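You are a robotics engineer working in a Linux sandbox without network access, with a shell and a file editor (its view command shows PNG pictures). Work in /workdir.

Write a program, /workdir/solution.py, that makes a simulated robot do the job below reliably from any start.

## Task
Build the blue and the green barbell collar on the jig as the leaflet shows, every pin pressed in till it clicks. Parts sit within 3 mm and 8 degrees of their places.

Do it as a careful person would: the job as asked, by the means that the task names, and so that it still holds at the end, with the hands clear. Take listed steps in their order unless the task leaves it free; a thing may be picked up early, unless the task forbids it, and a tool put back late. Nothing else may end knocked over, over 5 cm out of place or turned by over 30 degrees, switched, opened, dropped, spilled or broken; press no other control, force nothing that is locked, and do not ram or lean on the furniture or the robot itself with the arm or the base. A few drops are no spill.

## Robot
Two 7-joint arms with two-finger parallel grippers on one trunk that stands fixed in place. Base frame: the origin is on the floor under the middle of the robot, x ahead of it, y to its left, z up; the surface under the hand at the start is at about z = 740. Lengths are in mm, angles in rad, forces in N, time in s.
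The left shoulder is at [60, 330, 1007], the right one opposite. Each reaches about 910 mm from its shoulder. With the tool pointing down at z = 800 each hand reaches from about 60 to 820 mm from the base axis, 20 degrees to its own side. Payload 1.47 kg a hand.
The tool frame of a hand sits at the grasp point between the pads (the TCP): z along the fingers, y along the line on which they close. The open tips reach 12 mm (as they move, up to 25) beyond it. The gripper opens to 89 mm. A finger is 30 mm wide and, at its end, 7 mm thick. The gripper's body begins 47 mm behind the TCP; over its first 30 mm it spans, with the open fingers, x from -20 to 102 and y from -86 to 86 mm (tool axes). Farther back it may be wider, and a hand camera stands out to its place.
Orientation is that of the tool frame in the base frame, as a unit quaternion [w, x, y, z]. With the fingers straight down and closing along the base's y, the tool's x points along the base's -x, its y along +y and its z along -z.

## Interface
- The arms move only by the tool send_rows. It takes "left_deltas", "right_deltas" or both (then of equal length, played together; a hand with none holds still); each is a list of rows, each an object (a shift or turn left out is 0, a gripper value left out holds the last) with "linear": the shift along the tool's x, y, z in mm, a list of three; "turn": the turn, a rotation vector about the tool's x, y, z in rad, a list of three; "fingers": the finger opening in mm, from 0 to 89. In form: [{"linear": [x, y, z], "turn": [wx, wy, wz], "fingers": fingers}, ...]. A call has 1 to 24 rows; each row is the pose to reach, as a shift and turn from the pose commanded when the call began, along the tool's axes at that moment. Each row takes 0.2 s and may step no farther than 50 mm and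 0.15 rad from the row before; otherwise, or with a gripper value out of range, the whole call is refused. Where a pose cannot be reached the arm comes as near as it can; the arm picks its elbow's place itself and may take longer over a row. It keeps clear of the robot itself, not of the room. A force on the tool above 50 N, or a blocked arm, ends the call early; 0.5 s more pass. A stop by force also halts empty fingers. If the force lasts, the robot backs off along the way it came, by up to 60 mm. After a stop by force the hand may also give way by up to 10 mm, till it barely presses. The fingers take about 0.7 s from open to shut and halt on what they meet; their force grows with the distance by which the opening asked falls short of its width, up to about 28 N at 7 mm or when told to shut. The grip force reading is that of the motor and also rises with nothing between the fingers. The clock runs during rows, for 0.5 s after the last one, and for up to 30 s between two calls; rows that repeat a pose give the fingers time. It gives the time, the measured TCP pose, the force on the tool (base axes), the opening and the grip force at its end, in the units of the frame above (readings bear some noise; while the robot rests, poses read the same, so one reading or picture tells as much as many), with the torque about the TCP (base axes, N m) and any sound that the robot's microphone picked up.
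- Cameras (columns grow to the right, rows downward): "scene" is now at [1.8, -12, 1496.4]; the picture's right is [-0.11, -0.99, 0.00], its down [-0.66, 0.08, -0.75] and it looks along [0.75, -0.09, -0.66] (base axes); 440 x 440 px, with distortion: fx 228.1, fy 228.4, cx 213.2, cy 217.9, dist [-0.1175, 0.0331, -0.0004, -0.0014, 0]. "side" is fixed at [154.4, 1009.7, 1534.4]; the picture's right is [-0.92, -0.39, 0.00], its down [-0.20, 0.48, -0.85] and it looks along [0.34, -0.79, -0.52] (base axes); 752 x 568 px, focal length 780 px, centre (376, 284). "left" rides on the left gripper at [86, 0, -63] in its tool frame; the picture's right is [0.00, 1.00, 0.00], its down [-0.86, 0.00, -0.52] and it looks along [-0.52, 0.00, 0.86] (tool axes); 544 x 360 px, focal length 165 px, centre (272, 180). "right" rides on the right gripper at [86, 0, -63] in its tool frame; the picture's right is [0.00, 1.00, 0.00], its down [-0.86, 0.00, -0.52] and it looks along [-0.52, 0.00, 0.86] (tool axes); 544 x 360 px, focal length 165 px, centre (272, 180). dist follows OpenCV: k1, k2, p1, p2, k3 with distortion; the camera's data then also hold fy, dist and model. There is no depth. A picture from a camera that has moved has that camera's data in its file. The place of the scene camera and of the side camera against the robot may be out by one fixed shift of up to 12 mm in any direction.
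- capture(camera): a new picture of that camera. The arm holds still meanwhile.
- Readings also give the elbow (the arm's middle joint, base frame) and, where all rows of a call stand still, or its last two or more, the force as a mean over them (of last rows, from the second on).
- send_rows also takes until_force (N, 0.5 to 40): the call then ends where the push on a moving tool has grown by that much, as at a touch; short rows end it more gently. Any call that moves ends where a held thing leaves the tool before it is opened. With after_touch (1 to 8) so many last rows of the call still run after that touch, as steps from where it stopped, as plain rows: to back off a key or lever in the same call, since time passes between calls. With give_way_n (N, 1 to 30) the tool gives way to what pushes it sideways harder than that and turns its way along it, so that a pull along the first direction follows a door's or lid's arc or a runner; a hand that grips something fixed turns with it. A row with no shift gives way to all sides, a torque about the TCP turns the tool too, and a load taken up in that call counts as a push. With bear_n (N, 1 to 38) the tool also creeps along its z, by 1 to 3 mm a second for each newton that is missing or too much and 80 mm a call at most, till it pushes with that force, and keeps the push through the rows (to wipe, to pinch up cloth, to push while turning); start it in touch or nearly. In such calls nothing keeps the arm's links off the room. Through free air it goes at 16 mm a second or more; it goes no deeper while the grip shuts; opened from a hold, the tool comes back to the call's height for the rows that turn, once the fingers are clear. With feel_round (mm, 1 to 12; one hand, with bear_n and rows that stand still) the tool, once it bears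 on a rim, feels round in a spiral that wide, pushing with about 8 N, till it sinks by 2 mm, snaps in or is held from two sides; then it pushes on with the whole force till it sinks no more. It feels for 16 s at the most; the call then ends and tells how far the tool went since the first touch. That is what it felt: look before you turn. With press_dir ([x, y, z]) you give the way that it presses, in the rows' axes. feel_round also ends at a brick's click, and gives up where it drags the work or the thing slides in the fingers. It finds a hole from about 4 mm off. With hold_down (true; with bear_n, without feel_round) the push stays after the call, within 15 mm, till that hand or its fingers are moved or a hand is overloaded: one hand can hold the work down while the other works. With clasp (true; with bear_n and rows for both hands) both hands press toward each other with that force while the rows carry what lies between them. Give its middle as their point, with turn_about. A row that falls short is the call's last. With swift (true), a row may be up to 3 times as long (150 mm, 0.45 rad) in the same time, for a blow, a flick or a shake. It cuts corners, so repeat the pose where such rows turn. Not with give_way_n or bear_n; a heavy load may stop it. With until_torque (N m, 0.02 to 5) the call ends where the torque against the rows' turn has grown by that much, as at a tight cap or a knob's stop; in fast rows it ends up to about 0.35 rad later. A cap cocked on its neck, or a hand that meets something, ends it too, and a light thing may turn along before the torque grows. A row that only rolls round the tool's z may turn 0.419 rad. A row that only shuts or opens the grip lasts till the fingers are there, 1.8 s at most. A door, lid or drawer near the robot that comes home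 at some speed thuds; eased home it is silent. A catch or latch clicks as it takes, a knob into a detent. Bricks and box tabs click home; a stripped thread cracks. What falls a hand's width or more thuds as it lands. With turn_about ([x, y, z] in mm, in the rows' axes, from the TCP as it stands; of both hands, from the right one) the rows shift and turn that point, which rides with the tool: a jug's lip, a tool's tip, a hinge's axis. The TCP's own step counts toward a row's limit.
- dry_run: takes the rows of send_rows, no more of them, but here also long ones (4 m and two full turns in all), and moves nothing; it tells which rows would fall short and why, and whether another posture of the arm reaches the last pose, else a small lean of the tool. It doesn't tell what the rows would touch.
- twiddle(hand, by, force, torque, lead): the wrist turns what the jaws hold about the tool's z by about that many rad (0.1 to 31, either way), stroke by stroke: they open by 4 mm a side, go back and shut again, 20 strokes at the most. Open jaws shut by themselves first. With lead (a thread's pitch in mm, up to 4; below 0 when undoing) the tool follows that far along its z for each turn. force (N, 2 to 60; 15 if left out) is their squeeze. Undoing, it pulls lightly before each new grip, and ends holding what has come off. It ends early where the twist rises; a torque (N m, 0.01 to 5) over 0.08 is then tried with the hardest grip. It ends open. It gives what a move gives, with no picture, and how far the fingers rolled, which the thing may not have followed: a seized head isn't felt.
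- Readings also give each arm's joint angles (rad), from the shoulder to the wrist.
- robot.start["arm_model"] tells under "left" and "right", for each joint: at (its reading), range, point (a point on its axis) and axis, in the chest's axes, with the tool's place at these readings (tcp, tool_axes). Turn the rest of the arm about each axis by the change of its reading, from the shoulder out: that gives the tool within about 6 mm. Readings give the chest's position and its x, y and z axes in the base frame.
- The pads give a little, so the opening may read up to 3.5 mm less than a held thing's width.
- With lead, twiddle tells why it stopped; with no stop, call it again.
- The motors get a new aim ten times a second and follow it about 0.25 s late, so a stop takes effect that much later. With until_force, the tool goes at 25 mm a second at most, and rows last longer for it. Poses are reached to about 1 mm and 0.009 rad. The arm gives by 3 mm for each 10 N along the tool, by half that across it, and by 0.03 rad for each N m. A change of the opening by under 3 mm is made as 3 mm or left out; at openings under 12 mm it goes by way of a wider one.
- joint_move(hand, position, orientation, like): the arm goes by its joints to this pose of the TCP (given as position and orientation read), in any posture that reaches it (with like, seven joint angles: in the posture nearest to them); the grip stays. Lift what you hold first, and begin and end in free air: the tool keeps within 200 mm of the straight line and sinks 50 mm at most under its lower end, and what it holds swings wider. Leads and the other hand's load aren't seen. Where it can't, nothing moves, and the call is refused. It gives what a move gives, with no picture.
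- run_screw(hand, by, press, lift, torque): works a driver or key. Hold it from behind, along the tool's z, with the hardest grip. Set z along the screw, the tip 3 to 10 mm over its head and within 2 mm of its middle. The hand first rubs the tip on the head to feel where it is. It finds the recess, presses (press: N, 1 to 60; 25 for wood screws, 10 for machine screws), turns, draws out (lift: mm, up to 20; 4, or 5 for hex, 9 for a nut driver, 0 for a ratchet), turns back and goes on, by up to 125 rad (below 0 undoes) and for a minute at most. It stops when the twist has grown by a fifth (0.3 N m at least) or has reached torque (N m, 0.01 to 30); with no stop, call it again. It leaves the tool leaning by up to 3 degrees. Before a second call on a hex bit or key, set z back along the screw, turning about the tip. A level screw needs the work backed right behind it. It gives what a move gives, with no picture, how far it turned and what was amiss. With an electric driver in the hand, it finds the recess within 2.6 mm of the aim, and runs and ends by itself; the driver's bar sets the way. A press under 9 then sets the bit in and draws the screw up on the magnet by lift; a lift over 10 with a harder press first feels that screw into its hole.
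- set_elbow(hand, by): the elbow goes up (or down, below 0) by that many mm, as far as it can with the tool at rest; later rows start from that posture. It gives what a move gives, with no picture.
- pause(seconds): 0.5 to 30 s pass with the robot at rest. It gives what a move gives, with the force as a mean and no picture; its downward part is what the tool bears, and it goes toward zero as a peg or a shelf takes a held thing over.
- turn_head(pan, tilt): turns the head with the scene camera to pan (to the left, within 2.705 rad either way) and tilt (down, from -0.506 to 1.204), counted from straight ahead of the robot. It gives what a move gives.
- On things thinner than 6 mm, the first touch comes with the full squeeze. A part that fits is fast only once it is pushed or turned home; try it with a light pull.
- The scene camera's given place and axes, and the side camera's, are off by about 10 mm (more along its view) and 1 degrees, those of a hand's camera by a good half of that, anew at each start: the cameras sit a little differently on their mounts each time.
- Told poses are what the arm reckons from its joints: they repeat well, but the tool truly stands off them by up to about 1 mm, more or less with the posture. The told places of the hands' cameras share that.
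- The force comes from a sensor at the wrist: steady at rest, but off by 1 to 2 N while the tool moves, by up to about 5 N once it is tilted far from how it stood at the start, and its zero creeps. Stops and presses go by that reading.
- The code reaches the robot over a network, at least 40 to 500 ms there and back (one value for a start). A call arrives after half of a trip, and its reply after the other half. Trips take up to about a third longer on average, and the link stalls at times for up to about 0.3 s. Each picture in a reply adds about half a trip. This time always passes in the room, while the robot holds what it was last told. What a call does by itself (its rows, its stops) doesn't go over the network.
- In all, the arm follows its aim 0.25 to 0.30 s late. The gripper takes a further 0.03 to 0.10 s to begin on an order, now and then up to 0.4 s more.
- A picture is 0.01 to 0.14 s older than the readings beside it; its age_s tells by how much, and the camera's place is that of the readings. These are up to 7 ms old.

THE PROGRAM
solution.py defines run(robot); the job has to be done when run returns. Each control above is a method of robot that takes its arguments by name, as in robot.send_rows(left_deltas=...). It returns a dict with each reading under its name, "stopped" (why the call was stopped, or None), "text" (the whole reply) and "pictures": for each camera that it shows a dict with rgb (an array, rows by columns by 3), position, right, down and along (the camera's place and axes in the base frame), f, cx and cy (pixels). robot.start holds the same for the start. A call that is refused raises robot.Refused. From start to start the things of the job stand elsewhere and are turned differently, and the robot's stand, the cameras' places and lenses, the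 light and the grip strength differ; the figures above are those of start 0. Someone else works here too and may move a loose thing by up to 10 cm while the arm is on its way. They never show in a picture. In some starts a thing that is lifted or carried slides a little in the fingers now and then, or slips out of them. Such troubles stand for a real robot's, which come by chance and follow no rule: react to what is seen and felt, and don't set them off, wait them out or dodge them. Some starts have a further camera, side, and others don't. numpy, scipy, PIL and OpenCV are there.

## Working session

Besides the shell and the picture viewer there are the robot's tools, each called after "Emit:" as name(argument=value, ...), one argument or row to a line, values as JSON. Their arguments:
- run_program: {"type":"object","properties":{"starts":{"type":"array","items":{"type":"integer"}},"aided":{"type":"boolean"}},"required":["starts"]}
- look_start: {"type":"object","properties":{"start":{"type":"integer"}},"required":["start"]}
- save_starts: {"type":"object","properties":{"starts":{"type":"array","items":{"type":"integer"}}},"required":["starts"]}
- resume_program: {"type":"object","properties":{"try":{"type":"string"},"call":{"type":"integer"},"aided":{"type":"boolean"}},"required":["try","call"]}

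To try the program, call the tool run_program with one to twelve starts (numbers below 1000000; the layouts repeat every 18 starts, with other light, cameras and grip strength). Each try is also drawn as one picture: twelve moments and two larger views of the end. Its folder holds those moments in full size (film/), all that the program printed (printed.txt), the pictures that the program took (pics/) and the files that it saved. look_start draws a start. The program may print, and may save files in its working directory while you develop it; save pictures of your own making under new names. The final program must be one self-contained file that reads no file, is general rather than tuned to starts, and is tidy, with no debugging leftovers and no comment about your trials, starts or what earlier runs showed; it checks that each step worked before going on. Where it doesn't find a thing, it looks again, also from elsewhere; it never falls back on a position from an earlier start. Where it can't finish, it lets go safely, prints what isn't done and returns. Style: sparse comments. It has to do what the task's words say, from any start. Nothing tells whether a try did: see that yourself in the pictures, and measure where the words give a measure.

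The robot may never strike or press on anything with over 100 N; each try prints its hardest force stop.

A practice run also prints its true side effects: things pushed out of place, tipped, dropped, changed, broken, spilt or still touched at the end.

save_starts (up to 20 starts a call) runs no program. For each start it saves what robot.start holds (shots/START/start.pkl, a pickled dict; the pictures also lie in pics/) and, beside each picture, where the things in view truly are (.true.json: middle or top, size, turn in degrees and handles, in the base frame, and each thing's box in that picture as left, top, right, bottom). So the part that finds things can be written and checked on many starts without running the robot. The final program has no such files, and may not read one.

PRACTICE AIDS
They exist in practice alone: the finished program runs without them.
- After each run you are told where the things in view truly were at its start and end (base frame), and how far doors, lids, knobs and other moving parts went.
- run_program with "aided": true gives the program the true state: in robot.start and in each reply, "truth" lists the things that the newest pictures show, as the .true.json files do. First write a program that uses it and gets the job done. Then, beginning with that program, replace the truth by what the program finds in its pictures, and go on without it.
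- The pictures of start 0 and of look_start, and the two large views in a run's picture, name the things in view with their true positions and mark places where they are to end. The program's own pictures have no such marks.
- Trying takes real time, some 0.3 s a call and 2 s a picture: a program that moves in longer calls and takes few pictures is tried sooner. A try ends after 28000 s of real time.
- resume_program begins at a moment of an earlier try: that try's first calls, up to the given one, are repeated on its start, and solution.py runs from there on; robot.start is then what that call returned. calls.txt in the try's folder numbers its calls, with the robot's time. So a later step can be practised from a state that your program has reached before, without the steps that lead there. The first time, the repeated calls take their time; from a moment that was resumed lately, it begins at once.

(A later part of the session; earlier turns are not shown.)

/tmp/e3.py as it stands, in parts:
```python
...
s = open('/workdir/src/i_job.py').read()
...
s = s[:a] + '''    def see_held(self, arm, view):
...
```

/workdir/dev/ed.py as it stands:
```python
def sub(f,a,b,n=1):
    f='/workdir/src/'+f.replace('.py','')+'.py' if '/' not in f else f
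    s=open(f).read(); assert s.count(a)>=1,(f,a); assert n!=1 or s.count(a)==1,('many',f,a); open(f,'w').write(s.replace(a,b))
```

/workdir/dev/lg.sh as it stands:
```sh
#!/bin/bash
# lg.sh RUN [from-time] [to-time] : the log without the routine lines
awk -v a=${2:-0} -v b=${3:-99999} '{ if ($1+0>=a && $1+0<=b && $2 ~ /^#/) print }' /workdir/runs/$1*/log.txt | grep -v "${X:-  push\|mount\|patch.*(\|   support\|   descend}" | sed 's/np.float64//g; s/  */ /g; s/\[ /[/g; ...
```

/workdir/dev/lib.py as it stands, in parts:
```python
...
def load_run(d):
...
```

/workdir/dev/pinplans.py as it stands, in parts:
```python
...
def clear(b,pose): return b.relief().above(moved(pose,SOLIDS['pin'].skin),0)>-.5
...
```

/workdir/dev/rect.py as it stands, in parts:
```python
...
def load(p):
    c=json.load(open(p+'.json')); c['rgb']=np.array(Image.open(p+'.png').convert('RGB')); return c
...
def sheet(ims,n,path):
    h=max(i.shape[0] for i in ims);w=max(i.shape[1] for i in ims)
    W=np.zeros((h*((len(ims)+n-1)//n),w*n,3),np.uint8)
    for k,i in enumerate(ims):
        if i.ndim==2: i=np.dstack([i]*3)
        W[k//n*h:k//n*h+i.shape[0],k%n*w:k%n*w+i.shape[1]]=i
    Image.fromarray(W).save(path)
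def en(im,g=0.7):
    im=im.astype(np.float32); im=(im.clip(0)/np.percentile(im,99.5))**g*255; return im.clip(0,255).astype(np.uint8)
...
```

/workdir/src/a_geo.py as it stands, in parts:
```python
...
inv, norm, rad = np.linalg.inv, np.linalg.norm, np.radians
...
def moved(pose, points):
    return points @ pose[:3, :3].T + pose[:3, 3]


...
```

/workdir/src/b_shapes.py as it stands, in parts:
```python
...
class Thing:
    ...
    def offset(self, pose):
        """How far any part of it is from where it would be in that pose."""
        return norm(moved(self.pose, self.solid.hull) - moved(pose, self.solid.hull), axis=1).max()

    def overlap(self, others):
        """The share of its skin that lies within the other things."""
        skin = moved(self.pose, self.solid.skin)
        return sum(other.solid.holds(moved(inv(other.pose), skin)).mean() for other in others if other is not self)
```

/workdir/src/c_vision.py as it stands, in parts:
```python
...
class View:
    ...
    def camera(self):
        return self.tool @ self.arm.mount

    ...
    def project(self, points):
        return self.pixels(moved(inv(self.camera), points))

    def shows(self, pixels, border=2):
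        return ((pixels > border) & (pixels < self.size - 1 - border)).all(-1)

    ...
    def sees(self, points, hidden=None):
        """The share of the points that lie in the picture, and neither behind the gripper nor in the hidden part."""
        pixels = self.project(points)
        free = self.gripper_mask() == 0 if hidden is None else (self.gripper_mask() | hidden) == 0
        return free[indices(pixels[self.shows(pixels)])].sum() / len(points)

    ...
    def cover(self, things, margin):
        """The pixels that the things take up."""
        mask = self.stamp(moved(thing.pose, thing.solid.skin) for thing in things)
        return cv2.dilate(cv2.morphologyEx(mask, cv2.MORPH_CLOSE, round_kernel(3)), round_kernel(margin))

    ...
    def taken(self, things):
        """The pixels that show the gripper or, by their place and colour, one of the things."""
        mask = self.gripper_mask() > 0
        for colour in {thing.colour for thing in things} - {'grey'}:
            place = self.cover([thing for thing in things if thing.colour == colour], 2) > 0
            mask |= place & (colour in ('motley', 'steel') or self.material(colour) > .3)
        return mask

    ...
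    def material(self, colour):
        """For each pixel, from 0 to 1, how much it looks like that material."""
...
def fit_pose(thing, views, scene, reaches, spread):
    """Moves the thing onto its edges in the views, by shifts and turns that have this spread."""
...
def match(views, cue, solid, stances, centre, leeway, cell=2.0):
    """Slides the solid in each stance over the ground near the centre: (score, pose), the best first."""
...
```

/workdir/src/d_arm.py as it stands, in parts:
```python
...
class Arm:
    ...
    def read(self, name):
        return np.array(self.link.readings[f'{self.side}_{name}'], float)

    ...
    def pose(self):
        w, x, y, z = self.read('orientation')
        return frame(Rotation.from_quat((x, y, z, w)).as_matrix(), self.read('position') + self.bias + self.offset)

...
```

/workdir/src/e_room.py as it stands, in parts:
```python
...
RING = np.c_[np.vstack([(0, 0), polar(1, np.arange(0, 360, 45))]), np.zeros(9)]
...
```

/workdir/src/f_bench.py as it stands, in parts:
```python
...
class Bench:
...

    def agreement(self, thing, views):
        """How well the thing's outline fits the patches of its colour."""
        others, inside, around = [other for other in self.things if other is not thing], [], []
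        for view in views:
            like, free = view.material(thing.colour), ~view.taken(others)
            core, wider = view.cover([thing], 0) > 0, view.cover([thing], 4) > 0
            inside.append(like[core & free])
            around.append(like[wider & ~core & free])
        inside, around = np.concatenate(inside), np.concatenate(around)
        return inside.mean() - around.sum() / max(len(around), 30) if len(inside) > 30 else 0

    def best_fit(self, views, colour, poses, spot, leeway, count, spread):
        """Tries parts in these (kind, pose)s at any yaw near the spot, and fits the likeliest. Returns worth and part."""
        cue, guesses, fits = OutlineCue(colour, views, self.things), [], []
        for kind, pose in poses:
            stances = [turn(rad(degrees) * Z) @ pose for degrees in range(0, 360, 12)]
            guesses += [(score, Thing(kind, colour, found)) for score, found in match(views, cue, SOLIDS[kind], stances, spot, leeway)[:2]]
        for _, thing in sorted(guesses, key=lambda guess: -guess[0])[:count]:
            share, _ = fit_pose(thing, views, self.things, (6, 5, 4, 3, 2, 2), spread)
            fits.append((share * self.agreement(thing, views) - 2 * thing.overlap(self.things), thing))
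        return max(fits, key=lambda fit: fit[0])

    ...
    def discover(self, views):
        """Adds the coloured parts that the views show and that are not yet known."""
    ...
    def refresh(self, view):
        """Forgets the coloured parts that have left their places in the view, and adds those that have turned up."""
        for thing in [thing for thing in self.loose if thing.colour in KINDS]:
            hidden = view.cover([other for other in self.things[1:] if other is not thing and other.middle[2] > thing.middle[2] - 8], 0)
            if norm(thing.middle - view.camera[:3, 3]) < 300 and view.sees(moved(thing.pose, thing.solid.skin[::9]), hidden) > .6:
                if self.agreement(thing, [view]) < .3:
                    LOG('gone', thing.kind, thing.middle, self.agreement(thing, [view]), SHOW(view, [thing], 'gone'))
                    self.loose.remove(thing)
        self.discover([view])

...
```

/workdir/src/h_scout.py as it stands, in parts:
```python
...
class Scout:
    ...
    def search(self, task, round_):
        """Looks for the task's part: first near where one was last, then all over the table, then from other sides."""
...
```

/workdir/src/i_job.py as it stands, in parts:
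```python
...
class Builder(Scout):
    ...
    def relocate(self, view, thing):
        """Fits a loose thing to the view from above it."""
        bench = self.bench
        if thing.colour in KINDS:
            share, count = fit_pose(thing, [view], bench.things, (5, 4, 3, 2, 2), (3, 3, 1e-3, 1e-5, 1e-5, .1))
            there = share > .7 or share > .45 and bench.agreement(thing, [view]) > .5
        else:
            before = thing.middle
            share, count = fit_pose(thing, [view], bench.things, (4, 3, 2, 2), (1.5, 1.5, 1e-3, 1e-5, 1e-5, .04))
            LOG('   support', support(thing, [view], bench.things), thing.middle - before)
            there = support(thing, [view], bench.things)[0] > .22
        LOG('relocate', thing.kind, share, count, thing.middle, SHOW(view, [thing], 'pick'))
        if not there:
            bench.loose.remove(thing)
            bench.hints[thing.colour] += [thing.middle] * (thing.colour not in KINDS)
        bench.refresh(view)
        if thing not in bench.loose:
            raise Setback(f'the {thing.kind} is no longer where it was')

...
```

View /workdir/v/a.png

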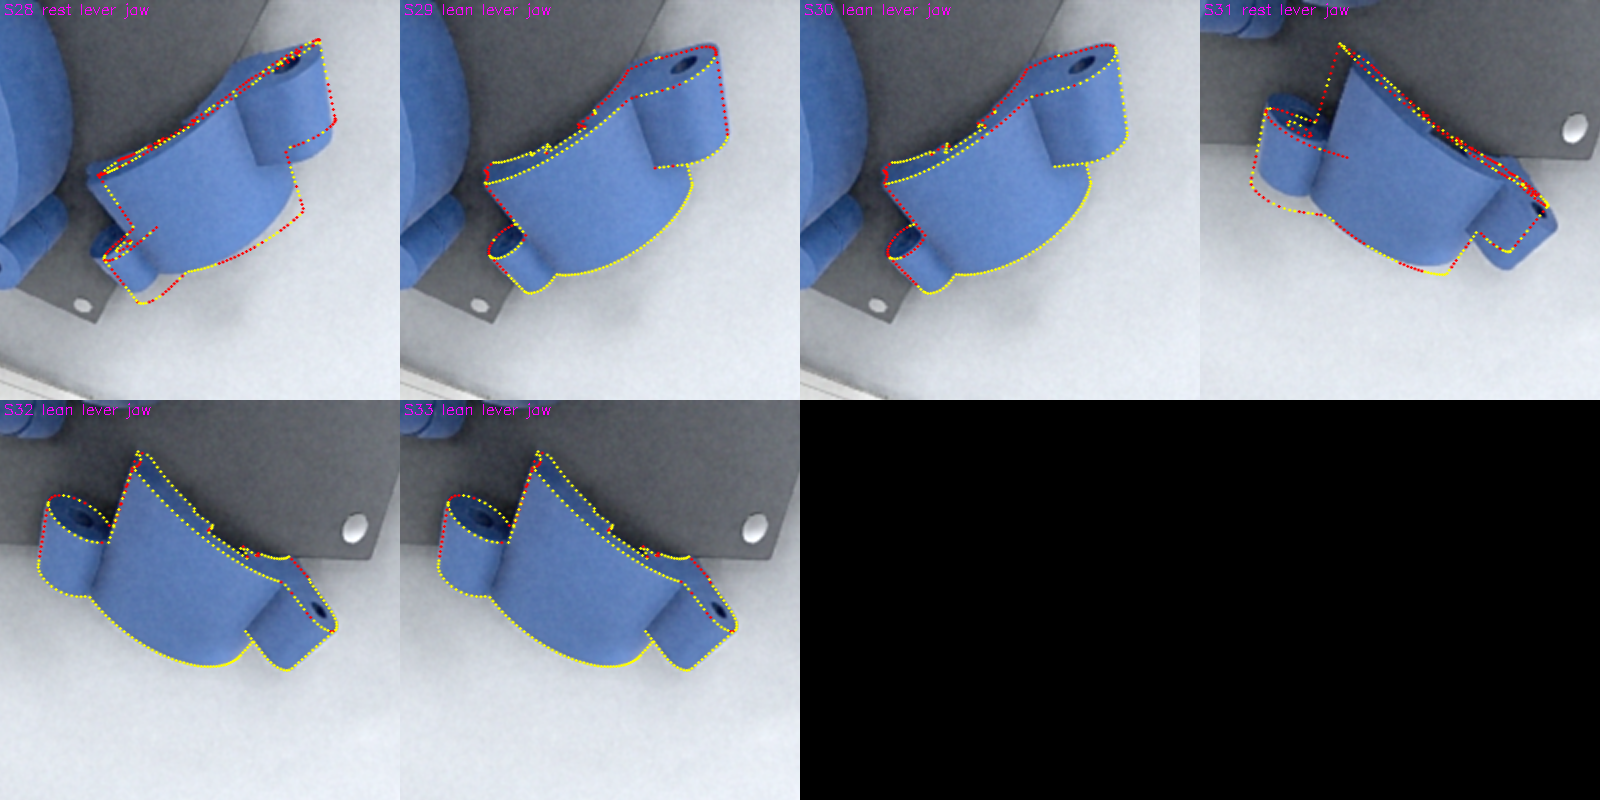

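```bash
cd /workdir && cat > dev/ff.py <<'E'
exec(open('/workdir/dev/lib.py').read())
import re
for d in sorted(glob.glob('/workdir/runs/'+sys.argv[1]+'*')):
    if not os.path.exists(d+'/shots.pkl'): continue
    b,V,out=load_run(d); S=out['shows']; states=pickle.load(open(d+'/states.pkl','rb')); seen=[]
    for l in open(d+'/log.txt'):
        m=re.search(r' TASK (-?\d+)',l)
        if m:
            st=pickle.loads(states[int(m[1])]); b.loose=[Thing(*t) for t in st['loose'] if t[0] not in('pin',)]; b.fitted=[Thing(*t) for t,_ in st['tasks'] if t]
        m=re.match(r'.*#\d+ +(resting|leaning) (\S+) .* S(\d+)',l)
        if not m or int(m[3])>=len(S): continue
        n,_,T,_=S[int(m[3])]; th=Thing(*T[0])
        if th.kind=='pad' and sys.argv[2]!='pad' or th.kind!='pad' and sys.argv[2]=='pad': continue
        if sum(th.offset(p)<3 for p in seen)>1: continue
        seen.append(th.pose); views=[V[k] for k in range(n,n+3)]
        b.loose=[t for t in b.loose if t.kind!=th.kind or t.colour!=th.colour or t.kind=='pad' and norm(t.middle-th.middle)>30]
        p=th.pose; sh,_=fit_pose(th,views,b.things,(2,),(1e-3,)*3+(1e-5,)*3); each=[]; ag=b.agreement(th,views)
        for v in views:
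            th.pose=p; each.append(fit_pose(th,[v],b.things,(3,2),(1,1,1)+(1e-5,)*3)[0])
        th.pose=p
        print(d[-2:],'S'+m[3],m[1][:4],th.kind,m[2],'share %.2f agree %.2f overlap %.2f each'%(sh,ag,th.overlap(b.things)),np.array(each),flush=True)
        V.clear()
E
python dev/ff.py 022_start1 jaw > /tmp/h1 & python dev/ff.py 022_start2 jaw > /tmp/h2; wait; cat /tmp/h1 /tmp/h2 | awk 'NR<=75'
```

```text
14 S8 rest catch jaw 0.44 share 0.67 agree 0.67 overlap 0.00 each [0.85 0.87 0.89]
14 S9 lean catch jaw 0.44 share 0.65 agree 0.67 overlap 0.00 each [0.86 0.9  0.89]
14 S18 rest catch jaw 0.65 share 0.80 agree 0.81 overlap 0.00 each [0.89 0.92 0.97]
14 S19 lean catch jaw 0.65 share 0.81 agree 0.81 overlap 0.00 each [0.89 0.93 0.97]
14 S28 rest lever jaw 0.12 share 0.41 agree 0.48 overlap 0.03 each [0.41 0.45 0.4 ]
14 S29 lean lever jaw 0.35 share 0.60 agree 0.59 overlap 0.00 each [0.85 0.82 0.87]
14 S30 lean lever jaw 0.36 share 0.59 agree 0.61 overlap 0.00 each [0.9  0.85 0.93]
14 S31 rest lever jaw 0.12 share 0.36 agree 0.52 overlap 0.03 each [0.45 0.31 0.41]
14 S36 rest lever jaw 0.12 share 0.40 agree 0.48 overlap 0.04 each [0.43 0.4  0.44]
14 S39 rest lever jaw 0.13 share 0.38 agree 0.51 overlap 0.03 each [0.46 0.37 0.5 ]
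14 S45 rest lever jaw 0.12 share 0.37 agree 0.51 overlap 0.03 each [0.4  0.34 0.37]
14 S53 rest lever jaw 0.69 share 0.84 agree 0.83 overlap 0.00 each [0.87 0.88 0.88]
14 S54 lean lever jaw 0.67 share 0.82 agree 0.83 overlap 0.00 each [0.88 0.88 0.91]
14 S57 rest lever jaw 0.65 share 0.78 agree 0.84 overlap 0.00 each [0.92 0.86 0.92]
14 S58 lean lever jaw 0.66 share 0.79 agree 0.83 overlap 0.00 each [0.91 0.85 0.93]
14 S61 rest lever jaw 0.62 share 0.75 agree 0.82 overlap 0.00 each [0.9  0.94 0.94]
14 S62 lean lever jaw 0.63 share 0.77 agree 0.83 overlap 0.00 each [0.89 0.93 0.9 ]
14 S65 rest lever jaw 0.64 share 0.78 agree 0.82 overlap 0.00 each [0.88 0.92 0.88]
14 S66 lean lever jaw 0.64 share 0.79 agree 0.82 overlap 0.00 each [0.86 0.9  0.89]
14 S69 rest lever jaw 0.59 share 0.74 agree 0.80 overlap 0.00 each [0.88 0.96 0.85]
14 S70 lean lever jaw 0.6 share 0.75 agree 0.81 overlap 0.00 each [0.88 0.96 0.85]
14 S73 rest lever jaw 0.59 share 0.72 agree 0.82 overlap 0.00 each [0.83 0.83 0.89]
14 S74 lean lever jaw 0.61 share 0.74 agree 0.83 overlap 0.00 each [0.87 0.83 0.89]
14 S77 rest lever jaw 0.52 share 0.66 agree 0.78 overlap 0.00 each [0.88 0.91 0.88]
14 S78 lean lever jaw 0.48 share 0.62 agree 0.78 overlap 0.00 each [0.75 0.75 0.75]
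14 S82 rest lever jaw 0.63 share 0.76 agree 0.82 overlap 0.00 each [0.9  0.89 0.94]
14 S83 lean lever jaw 0.63 share 0.75 agree 0.83 overlap 0.00 each [0.9  0.91 0.93]
14 S86 rest lever jaw 0.61 share 0.78 agree 0.80 overlap 0.00 each [0.86 0.9  0.91]
14 S87 lean lever jaw 0.62 share 0.78 agree 0.80 overlap 0.00 each [0.9  0.9  0.91]
14 S90 rest lever jaw 0.6 share 0.74 agree 0.82 overlap 0.00 each [0.87 0.89 0.87]
14 S91 lean lever jaw 0.61 share 0.75 agree 0.81 overlap 0.00 each [0.84 0.87 0.86]
14 S94 rest lever jaw 0.43 share 0.59 agree 0.73 overlap 0.00 each [0.91 0.92 0.97]
14 S95 lean lever jaw 0.46 share 0.62 agree 0.74 overlap 0.00 each [0.92 0.87 0.95]
14 S99 rest lever jaw 0.6 share 0.74 agree 0.81 overlap 0.00 each [0.89 0.98 0.9 ]
14 S100 lean lever jaw 0.61 share 0.75 agree 0.81 overlap 0.00 each [0.88 0.94 0.9 ]
14 S103 rest lever jaw 0.47 share 0.64 agree 0.73 overlap 0.00 each [0.94 0.92 0.94]
14 S104 lean lever jaw 0.47 share 0.65 agree 0.72 overlap 0.00 each [0.93 0.92 0.91]
14 S108 rest lever jaw 0.59 share 0.74 agree 0.80 overlap 0.00 each [0.91 0.9  0.9 ]
14 S109 lean lever jaw 0.6 share 0.75 agree 0.80 overlap 0.00 each [0.88 0.89 0.92]
14 S112 rest lever jaw 0.58 share 0.74 agree 0.79 overlap 0.00 each [0.86 0.97 0.93]
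14 S113 lean lever jaw 0.58 share 0.73 agree 0.79 overlap 0.00 each [0.86 0.98 0.93]
14 S123 rest lever jaw 0.55 share 0.70 agree 0.79 overlap 0.00 each [0.89 0.88 0.91]
14 S124 lean lever jaw 0.55 share 0.70 agree 0.79 overlap 0.00 each [0.88 0.86 0.89]
14 S131 rest lever jaw 0.58 share 0.74 agree 0.79 overlap 0.00 each [0.89 0.99 0.92]
14 S132 lean lever jaw 0.59 share 0.73 agree 0.80 overlap 0.00 each [0.92 0.95 0.93]
14 S137 rest lever jaw 0.5 share 0.65 agree 0.78 overlap 0.00 each [0.92 0.95 0.88]
14 S138 lean lever jaw 0.51 share 0.65 agree 0.78 overlap 0.00 each [0.9  0.94 0.86]
14 S149 rest lever jaw 0.54 share 0.70 agree 0.77 overlap 0.00 each [0.86 0.9  0.88]
15 S71 rest lever -0.09 share 0.23 agree 0.18 overlap 0.07 each [0.15 0.22 0.3 ]
15 S72 lean lever -0.13 share 0.25 agree 0.36 overlap 0.11 each [0.16 0.34 0.42]
15 S73 lean lever 0.38 share 0.83 agree 0.60 overlap 0.07 each [0.86 0.87 0.8 ]
15 S74 rest lever 0.0 share 0.23 agree 0.41 overlap 0.05 each [0.24 0.26 0.26]
15 S75 lean lever 0.04 share 0.30 agree 0.32 overlap 0.03 each [0.31 0.3  0.32]
15 S76 lean lever 0.02 share 0.26 agree 0.43 overlap 0.05 each [0.35 0.35 0.21]
15 S77 rest lever -0.06 share 0.25 agree 0.38 overlap 0.08 each [0.22 0.31 0.3 ]
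15 S78 lean lever 0.05 share 0.19 agree 0.32 overlap 0.01 each [0.21 0.17 0.2 ]
15 S79 lean lever 0.06 share 0.20 agree 0.34 overlap 0.01 each [0.18 0.15 0.33]
15 S80 rest lever -0.21 share 0.20 agree 0.31 overlap 0.14 each [0.11 0.26 0.29]
15 S81 lean lever -0.18 share 0.22 agree 0.32 overlap 0.12 each [0.14 0.27 0.37]
15 S82 lean lever 0.36 share 0.80 agree 0.61 overlap 0.06 each [0.84 0.85 0.86]
15 S83 rest lever -0.06 share 0.19 agree 0.33 overlap 0.06 each [0.14 0.21 0.25]
15 S84 lean lever 0.03 share 0.19 agree 0.26 overlap 0.01 each [0.22 0.21 0.13]
15 S85 lean lever 0.06 share 0.22 agree 0.32 overlap 0.01 each [0.17 0.17 0.35]
15 S86 rest lever 0.0 share 0.23 agree 0.40 overlap 0.04 each [0.23 0.27 0.24]
15 S87 lean lever 0.03 share 0.22 agree 0.15 overlap 0.00 each [0.23 0.26 0.22]
15 S88 lean lever 0.02 share 0.28 agree 0.44 overlap 0.05 each [0.3  0.4  0.22]
15 S92 rest lever -0.08 share 0.21 agree 0.37 overlap 0.08 each [0.16 0.29 0.33]
15 S93 lean lever 0.03 share 0.19 agree 0.27 overlap 0.01 each [0.17 0.25 0.1 ]
15 S94 lean lever -0.01 share 0.21 agree 0.45 overlap 0.05 each [0.21 0.25 0.18]
15 S95 rest lever 0.02 share 0.25 agree 0.38 overlap 0.04 each [0.22 0.23 0.24]
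15 S96 lean lever 0.04 share 0.28 agree 0.33 overlap 0.03 each [0.31 0.29 0.29]
15 S98 rest lever -0.04 share 0.20 agree 0.32 overlap 0.05 each [0.11 0.23 0.33]
15 S99 lean lever -0.03 share 0.20 agree 0.22 overlap 0.04 each [0.23 0.25 0.12]
15 S100 lean lever 0.04 share 0.23 agree 0.32 overlap 0.01 each [0.21 0.27 0.25]
17 S8 rest hinge jaw 0.59 share 0.76 agree 0.78 overlap 0.00 each [0.84 0.91 0.87]
```

```bash
cd /workdir && cat > /tmp/e4.py <<'E'
exec(open('/workdir/dev/ed.py').read())
sub('f_bench', '''    def agreement(self, thing, views):
        """How well the thing's outline fits the patches of its colour."""
        others, inside, around = [other for other in self.things if other is not thing], [], []
        for view in views:
            like, free = view.material(thing.colour), ~view.taken(others)
            core, wider = view.cover([thing], 0) > 0, view.cover([thing], 4) > 0
            inside.append(like[core & free])
            around.append(like[wider & ~core & free])
        inside, around = np.concatenate(inside), np.concatenate(around)
        return inside.mean() - around.sum() / max(len(around), 30) if len(inside) > 30 else 0
''', '''    def agreement(self, thing, view):
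        """How well the thing's outline fits the patches of its colour, and in how many pixels it shows."""
        like, free = view.material(thing.colour), ~view.taken([other for other in self.things if other is not thing])
        core, wider = view.cover([thing], 0) > 0, view.cover([thing], 4) > 0
        inside, around = like[core & free], like[wider & ~core & free]
        return inside.sum() / max(len(inside), 30) - around.sum() / max(len(around), 30), len(inside)

    def worth(self, thing, views):
        """How well the thing's edges and its colour fit the views, each of which may be out by a millimetre or two."""
        scores = []
        for view in views:
            seen = Thing(thing.kind, thing.colour, thing.pose)
            share, _ = fit_pose(seen, [view], self.things, (3, 2), (1, 1, 1, 1e-5, 1e-5, 1e-5))
            agreement, area = self.agreement(seen, view)
            scores.append((share * agreement, area + 1))
        worths, areas = np.array(scores).T
        return worths @ areas / areas.sum() - 2 * max(0, thing.overlap(self.things) - .03)
''')
sub('f_bench', '''            share, _ = fit_pose(thing, views, self.things, (6, 5, 4, 3, 2, 2), spread)
            fits.append((share * self.agreement(thing, views) - 2 * thing.overlap(self.things), thing))
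''', '''            fit_pose(thing, views, self.things, (6, 5, 4, 3, 2, 2), spread)
            fits.append((self.worth(thing, views), thing))
''')
sub('f_bench', "if self.agreement(thing, [view]) < .3:", "if self.agreement(thing, view)[0] < .3:")
sub('f_bench', "self.agreement(thing, [view]), SHOW", "self.agreement(thing, view), SHOW")
sub('i_job', "bench.agreement(thing, [view]) > .5", "bench.agreement(thing, view)[0] > .5")
E
python /tmp/e4.py && cat > dev/disc.py <<'E'
exec(open('/workdir/dev/lib.py').read())
import re,io
SHOW=lambda *a:''
for d in sys.argv[1:]:
    b,V,out=load_run(d); st=pickle.loads(pickle.load(open(d+'/states.pkl','rb'))[-1]); old=[Thing(*t) for t in st['loose'] if t[0]!='pad']
    b.loose=[Thing(*t) for t in st['loose'] if t[0]=='pad']; views=[V[k] for k in range(26)]
    with contextlib.redirect_stdout(io.StringIO()) as s: b.discover(views)
    new=b.loose[6:]; w=sorted(float(x) for x in re.findall(r'worth (\S+)',s.getvalue()))
    print(d[-8:],len(old),len(new),'off %.1f'%max(min([t.offset(o.pose) for t in new if t.kind==o.kind]+[99]) for o in old),w,flush=True)
E
python dev/disc.py runs/021_start{3,5,6,9,12} > /tmp/h1 & python dev/disc.py runs/021_start{13,14,15,16,17} > /tmp/h2 & python dev/disc.py runs/020_start{0,1,2,4,7,8} > /tmp/h3;  wait; cat /tmp/h1 /tmp/h2 /tmp/h3
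```

```text
1_start3 8 8 off 0.0 [0.72, 0.74, 0.76, 0.77, 0.77, 0.78, 0.8, 0.81]
1_start5 8 8 off 0.0 [0.78, 0.81, 0.82, 0.82, 0.82, 0.82, 0.83, 0.88]
1_start6 8 8 off 0.0 [0.77, 0.77, 0.79, 0.79, 0.8, 0.8, 0.82, 0.83]
1_start9 8 8 off 0.0 [0.61, 0.72, 0.77, 0.78, 0.8, 0.83, 0.84, 0.84]
_start12 8 8 off 0.0 [0.79, 0.8, 0.82, 0.82, 0.83, 0.83, 0.84, 0.87]
_start13 8 8 off 0.0 [0.72, 0.74, 0.76, 0.76, 0.83, 0.83, 0.84, 0.85]
_start14 8 8 off 0.0 [0.79, 0.8, 0.82, 0.83, 0.85, 0.86, 0.86, 0.9]
_start15 8 8 off 0.0 [0.29, 0.81, 0.81, 0.81, 0.84, 0.84, 0.85, 0.86, 0.87]
_start16 8 8 off 0.0 [0.79, 0.8, 0.81, 0.82, 0.84, 0.85, 0.85, 0.88]
_start17 8 8 off 0.0 [0.7, 0.71, 0.76, 0.76, 0.77, 0.79, 0.83, 0.87]
0_start0 8 8 off 0.0 [0.69, 0.7, 0.75, 0.76, 0.8, 0.81, 0.83, 0.86]
0_start1 8 8 off 0.0 [0.2, 0.77, 0.81, 0.82, 0.83, 0.85, 0.86, 0.88, 0.88]
0_start2 8 8 off 0.0 [0.75, 0.8, 0.81, 0.81, 0.85, 0.85, 0.85, 0.9]
0_start4 8 8 off 0.0 [0.72, 0.76, 0.81, 0.82, 0.82, 0.82, 0.83, 0.85]
0_start7 8 8 off 0.0 [0.62, 0.76, 0.78, 0.78, 0.81, 0.83, 0.87, 0.89]
0_start8 8 8 off 0.0 [0.75, 0.75, 0.75, 0.81, 0.82, 0.83, 0.84, 0.87]
```

```bash
cd /workdir && for s in 9 20 25; do echo "== $s"; W=135 dev/lg.sh 022_start$s | awk '/TASK/{t=$0; buf=""} {buf=buf"\n"$0} /SKIP pad/{print buf}' | grep -v "collar\|dry\|base" | cut -c1-130 | awk 'NR<=42'; done
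```

```text
== 9

3173 #2088 TASK 18 pad of the green catch jaw real 2811 rss 350
3250 #2155 clump [460.2 18.6 747.] 3781.12
3250 #2155 clump [611.8 65.9 762.6] 2243.02
3250 #2155 clump [688.1 19.9 755.8] 3116.23
3272 #2168 clump [459.8 19.7 750.2] 3296.51
3272 #2168 clump [575.3 -79.3 762.1] 667.61
3272 #2168 resting 0.13 [454.5 22.5 743.1] [-0. -1. -0.] S213
3272 #2168 leaning 0.3 [454.7 22.9 750.6] [0.1 0.9 -0.4] S214
3272 #2168 leaning 0.3 [454.7 22.9 750.6] [0.1 0.9 -0.4] S215
3302 #2182 clump [637.4 -17.1 766.5] 8664.78
3302 #2182 clump [615.5 65. 760.3] 2631.56
3302 #2182 clump [671.6 -15.3 762.] 2230.52
3302 #2182 resting 0.22 [610.5 70.6 769.6] [-0. 0. 1.] S216
3302 #2182 leaning 0.22 [610.4 70.5 769.7] [-0. 0. 1.] S217
3302 #2182 leaning -0.09 [613.8 62.6 762.9] [-0.6 -0.2 -0.8] S218
3335 #2195 clump [677. -16.2 765.] 11606.6
3335 #2195 clump [697.6 20.2 758.8] 7374.42
3335 #2195 clump [716.1 -40.8 764.4] 6427.15
3335 #2195 resting 0.03 [709.4 13.7 769.] [-0. 0. -1.] S219
3335 #2195 leaning 0.03 [708.6 9.8 769.5] [-0. 0.1 1.] S220
3335 #2195 leaning -0.24 [677.1 20.5 755.4] [-1. -0.1 -0.1] S221
3372 #2212 clump [462.6 19.2 753.2] 4862.31
3372 #2212 clump [645.4 -108.9 758.2] 3391.45
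3372 #2212 clump [482.7 2.6 772.] 1793.44
3394 #2225 clump [683.3 19.2 755.3] 2318.72
3394 #2225 clump [603.9 87. 763.6] 1927.01
3394 #2225 clump [660.8 -29.9 761.2] 1162.87
3394 #2225 resting -0.1 [653.8 -36.7 752.2] [-0. 1. -0.] S222
3394 #2225 leaning -0.08 [659. -29.2 767.4] [0. -0. 1.] S223
3394 #2225 leaning 0.2 [649.6 -33.1 760.6] [-0.9 0.4 -0.1] S224
3425 #2238 clump [687.3 20.4 754.1] 1858.33
3425 #2238 clump [645.7 35.2 753.2] 621.03
3425 #2238 clump [598.5 85.8 771.5] 608.61
3448 #2252 clump [718.8 -77.9 763.8] 1878.19
3448 #2252 clump [700.6 25.3 755.6] 2822.58
3470 #2265 clump [680.8 -119.8 755.8] 3156.03
3470 #2265 clump [644.1 -105.9 756.] 1910.89
3470 #2265 resting -0.01 [641.1 -102.3 769.] [-0. 0. -1.] S225
3470 #2265 leaning -0.08 [641.3 -102.4 768.6] [0. 0. -1.] S226
3470 #2265 leaning -0.28 [641.1 -100.3 746.8] [-0. 0.1 1.] S227
3501 #2278 clump [597.3 59.4 767.1] 2596.08
== 20

3184 #2093 TASK 18 pad of the green catch jaw real 2780 rss 351
3261 #2160 clump [614.6 -46.5 778.8] 10136.0
3261 #2160 clump [632.9 70.1 757.] 4168.46
3261 #2160 clump [643. -70.9 755.5] 3921.45
3283 #2173 clump [612.4 -58.9 766.4] 13804.98
3283 #2173 clump [647.9 -72.8 760.2] 3061.09
3283 #2173 clump [626.7 62.3 760.6] 4009.63
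3283 #2173 resting 0.08 [611.2 -55.9 794.9] [-0. -1. -0.] S190
3283 #2173 leaning 0.08 [611.1 -55.9 795.2] [-0.1 -1. -0.] S191
3283 #2173 leaning -0.32 [619.9 -51.5 771.4] [0.4 -0.9 0.3] S192
3315 #2186 clump [646.5 67. 758.7] 9109.22
3315 #2186 clump [619.8 -37.7 783.8] 6480.75
3315 #2186 clump [624.5 26.9 759.9] 5171.81
3315 #2186 resting -0.04 [660.4 86.5 767.1] [-0. 0. 1.] S193
3315 #2186 leaning -0.08 [661.6 86.3 764.6] [0. -0.1 -1.] S194
3315 #2186 leaning -0.3 [661.1 70.6 758.7] [-0.3 0.1 0.9] S195
3353 #2203 clump [654.5 -61.5 757.6] 5915.63
3353 #2203 clump [613. -58.1 767.7] 4730.4
3353 #2203 resting 0.06 [674.1 -41.8 810.] [0. 0. -1.] S196
3353 #2203 leaning 0.08 [672.4 -41.5 810.2] [-0. -0.1 -1.] S197
3353 #2203 leaning -0.15 [639.1 -71.2 754.1] [-0.8 -0.5 0.3] S198
3387 #2216 clump [619.2 -42.3 782.8] 7789.85
3387 #2216 clump [640. 69.8 756.6] 3117.47
3387 #2216 clump [595.4 85.7 753.2] 692.54
3415 #2232 clump [621.5 57. 762.5] 22218.56
3415 #2232 clump [579.6 21.6 760.3] 9669.04
3415 #2232 clump [616.2 -28.4 789.7] 3796.32
3438 #2245 clump [619.6 -41. 784.1] 8673.48
3438 #2245 clump [641.8 69.9 755.9] 4735.64
3438 #2245 clump [622.8 23.2 756.9] 2396.77
3438 #2245 resting -0.06 [653.1 65.6 766.9] [0. 0. -1.] S199
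3438 #2245 leaning -0.0 [651.3 65.5 768.2] [-0. 0.1 -1.] S200
3438 #2245 leaning -0.61 [640.1 65.1 750.2] [-1. 0.2 -0.1] S201
3470 #2258 clump [617.6 -43.4 785.3] 10595.04
3470 #2258 clump [620.8 -78.2 758.4] 3161.27
3470 #2258 clump [633.8 70.5 753.7] 2527.53
3492 #2271 clump [611.3 -59.8 767.4] 17239.11
3492 #2271 clump [628.7 63.1 761.4] 5890.97
3492 #2271 clump [644.6 -73.3 761.8] 3104.57
3520 #2287 clump [646.1 -67.3 757.6] 5107.35
3520 #2287 clump [603.7 -53.8 764.4] 3655.7
== 25

3438 #2233 TASK 19 pad of the green lever jaw real 3021 rss 347
3517 #2300 clump [687.9 19.8 755.6] 3156.13
3517 #2300 clump [688.4 -121.7 754.] 2567.12
3517 #2300 clump [640.9 -105.7 756.5] 1698.06
3539 #2313 clump [627.8 1.4 764.5] 24311.8
3539 #2313 clump [678.9 -10. 765.5] 21129.7
3539 #2313 clump [714.8 -31.9 763.4] 6372.58
3567 #2330 clump [703.6 -110.8 758.] 5012.06
3567 #2330 clump [665. -115. 755.6] 1874.44
3567 #2330 resting -0.33 [694. -116.6 773.7] [0. 1. -0.] S220
3567 #2330 leaning -0.32 [694.7 -117.3 771.8] [-0.2 1. 0.2] S221
3567 #2330 leaning -0.31 [688.2 -122.6 753.1] [-0.9 -0.1 0.5] S222
3567 #2330 resting -0.62 [660.9 -105.4 766.3] [-0. -0. -1.] S223
3567 #2330 leaning -0.31 [656.8 -106.4 772.5] [0.1 0. -1.] S224
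3567 #2330 leaning -0.39 [688.8 -121.2 753.] [-0.7 0.4 -0.6] S225
3607 #2343 clump [677.6 -119.4 755.8] 3739.89
3607 #2343 clump [643.1 -106.1 755.5] 1381.48
3607 #2343 resting -0.01 [642.5 -105.1 768.1] [-0. -0. 1.] S226
3607 #2343 leaning 0.02 [642.1 -104.9 768.6] [0.1 0. -1.] S227
3607 #2343 leaning -0.51 [648.2 -106.7 752.2] [-0.8 0.2 -0.5] S228
3638 #2356 clump [685.8 17.6 756.] 3390.9
3638 #2356 clump [670.8 -26.6 760.4] 1202.33
3638 #2356 clump [641.7 34.2 752.8] 697.97
3660 #2369 clump [687.6 20.2 754.6] 1996.32
3660 #2369 clump [625.7 1.7 756.] 1839.4
3660 #2369 clump [665.4 -29.5 757.8] 616.57
3660 #2369 resting -0.77 [649.9 -20.7 767.3] [-0. 0. -1.] S229
3660 #2369 leaning -0.7 [651.6 -21.1 771.2] [0.1 -0.1 -1.] S230
3660 #2369 leaning -0.35 [667.1 -30.8 751.7] [-0.3 0.1 -0.9] S231
3692 #2382 clump [697.3 22.5 756.5] 3316.45
3692 #2382 clump [715.2 -64.4 761.5] 1272.72
3692 #2382 clump [642.6 31.2 753.9] 851.85
3715 #2395 clump [618.7 0.1 759.9] 9789.91
3715 #2395 clump [679.3 17.6 759.5] 5154.9
3715 #2395 clump [672. -17.3 764.4] 2270.16
3737 #2408 clump [714.9 -92.3 760.4] 5007.75
3737 #2408 clump [691.3 18.8 754.2] 1759.82
3737 #2408 clump [643.1 34.6 753.5] 764.82
3737 #2408 resting -0.03 [713.5 -96.7 766.6] [0. -0. 1.] S232
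3737 #2408 leaning -0.0 [712.8 -100. 768.1] [-0.1 -0. -1.] S233
3737 #2408 leaning -0.31 [713.2 -93.1 757.6] [0.1 -0.1 1.] S234
```

```bash
cd /workdir && cat > dev/at.py <<'E'
# python dev/at.py RUN:S:x,y,z ... : crops of the views after show S that see the point from nearest (env N per row)
exec(open('/workdir/dev/lib.py').read())
ims=[]; N=int(os.environ.get('N',6))
for a in sys.argv[1:]:
    r,s,p=a.split(':'); d=glob.glob('/workdir/runs/'+r)[0]; b,V,out=load_run(d); p=np.array(p.split(','),float); n0=out['shows'][int(s)][0]
    total=len(pickle.load(open(d+'/shots.pkl','rb'))[1]); c=[]
    for k in range(n0,min(total,n0+int(os.environ.get('M',80)))):
        v=V[k]
        if v.sees(p+8*RING)>.9: c.append((norm(p-v.camera[:3,3]),k))
        V.clear()
    c.sort(); pick=[k for _,k in c[:3*N:3]] if len(c)>3*N else [k for _,k in c[:N]]
    print(a,'jig',b.jig.pose[:3,3].round(),'in jig',moved(inv(b.jig.pose),p).round(),[(k,round(x)) for x,k in c if k in pick])
    for k in pick:
        v=V[k]; u=v.project(p); im=cv2.getRectSubPix(np.uint8(en(v.image)),(88,88),tuple(map(float,u))); im=cv2.resize(im,None,fx=3,fy=3,interpolation=cv2.INTER_CUBIC); cv2.putText(im,str(k),(3,14),0,.5,(255,0,255),1); ims.append(im)
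    ims+=[np.zeros((264,264,3),np.uint8)]*(N-len(pick))
sheet(ims,N,'/workdir/v/a.png')
E
for s in 9 19 20 25 26; do grep -n "INJECT pad\|SKIP\|LOST pad" runs/022_start$s/log.txt | cut -c1-110 | sed "s/^[0-9]*:/$s/; s/  */ /g"; done; python dev/at.py 022_start9:212:542,-171,744 022_start9:212:623,115,770 022_start20:189:452,224,744 022_start25:219:615,7,754
```

```text
92097 #1516 INJECT pad of the blue hinge jaw 0.08 [ -68.1 -170.5 116.1]
92100 #1519 LOST pad [505.5 66.2 866.1] 0.0 S129
92519 #1742 INJECT pad of the blue catch jaw 0.7 [-73.9 -65. 118.8]
92522 #1745 LOST pad [610.7 71.5 868.6] 0.0 S158
95017 #3084 INJECT pad of the green catch jaw 0.71 [ 172. -174. 88.4]
95020 #3087 LOST pad [ 501.8 -175.2 838.5] 0.0 S320
96309 #3736 SKIP pad of the green catch jaw no part for it is in sight and in reach
98798 #5032 SKIP pad of the green lever jaw no part for it is in sight and in reach
192880 #2232 INJECT pad of the blue lever jaw 0.84 [-33.4 -41.3 116.7]
192883 #2235 LOST pad [633.8 -68.5 866.8] 0.0 S154
194406 #3094 SKIP pad of the green catch jaw no part for it is in sight and in reach
195434 #3664 SKIP pad of the green lever jaw no part for it is in sight and in reach
202340 #1649 LOST pad [472.2 157.1 857.3] 0.0 S127
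202822 #1907 INJECT pad of the green hinge jaw 0.79 [ 70.5 -16.8 115.2]
202825 #1910 LOST pad [608. -24. 864.4] 0.0 S162
204222 #2661 SKIP pad of the green catch jaw no part for it is in sight and in reach
205160 #3178 SKIP pad of the green lever jaw no part for it is in sight and in reach
252804 #1872 SKIP pin of the green lever jaw no part for it is in sight and in reach
252952 #1982 INJECT pad of the blue lever jaw 0.72 [-38.1 -63.9 116.7]
252954 #1985 LOST pad [610.6 34.7 866.9] 0.0 S174
254370 #2736 SKIP pad of the green lever jaw no part for it is in sight and in reach
262901 #1644 SKIP pin of the green lever jaw no part for it is in sight and in reach
263081 #1752 INJECT pad of the blue lever jaw 0.56 [-34.2 -90.9 115.5]
263084 #1755 LOST pad [483.4 -69.4 865.1] 0.0 S146
263518 #1982 INJECT pad of the green catch jaw 0.45 [ 82.7 -109.4 107.9]
263522 #1985 LOST pad [ 464.7 -186.2 858.3] 0.0 S166
265360 #2820 SKIP pad of the green catch jaw no part for it is in sight and in reach
266798 #3483 SKIP pad of the green lever jaw no part for it is in sight and in reach
022_start9:212:542,-171,744 jig [676.  -3. 750.] in jig [ 169. -133.   -6.] [(291, 164), (265, 215), (338, 231), (269, 237), (270, 245), (295, 253)]
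022_start9:212:623,115,770 jig [676.  -3. 750.] in jig [-118.  -53.   20.] [(310, 102), (286, 112), (313, 133), (337, 156), (274, 166), (330, 170)]
022_start20:189:452,224,744 jig [625.  47. 750.] in jig [-176. -174.   -6.] [(329, 241), (330, 249), (324, 263), (347, 279), (338, 316), (310, 319)]
022_start25:219:615,7,754 jig [675.  -3. 750.] in jig [-10. -60.   4.] [(380, 121), (351, 127), (389, 128), (391, 130), (385, 150), (384, 151)]
```

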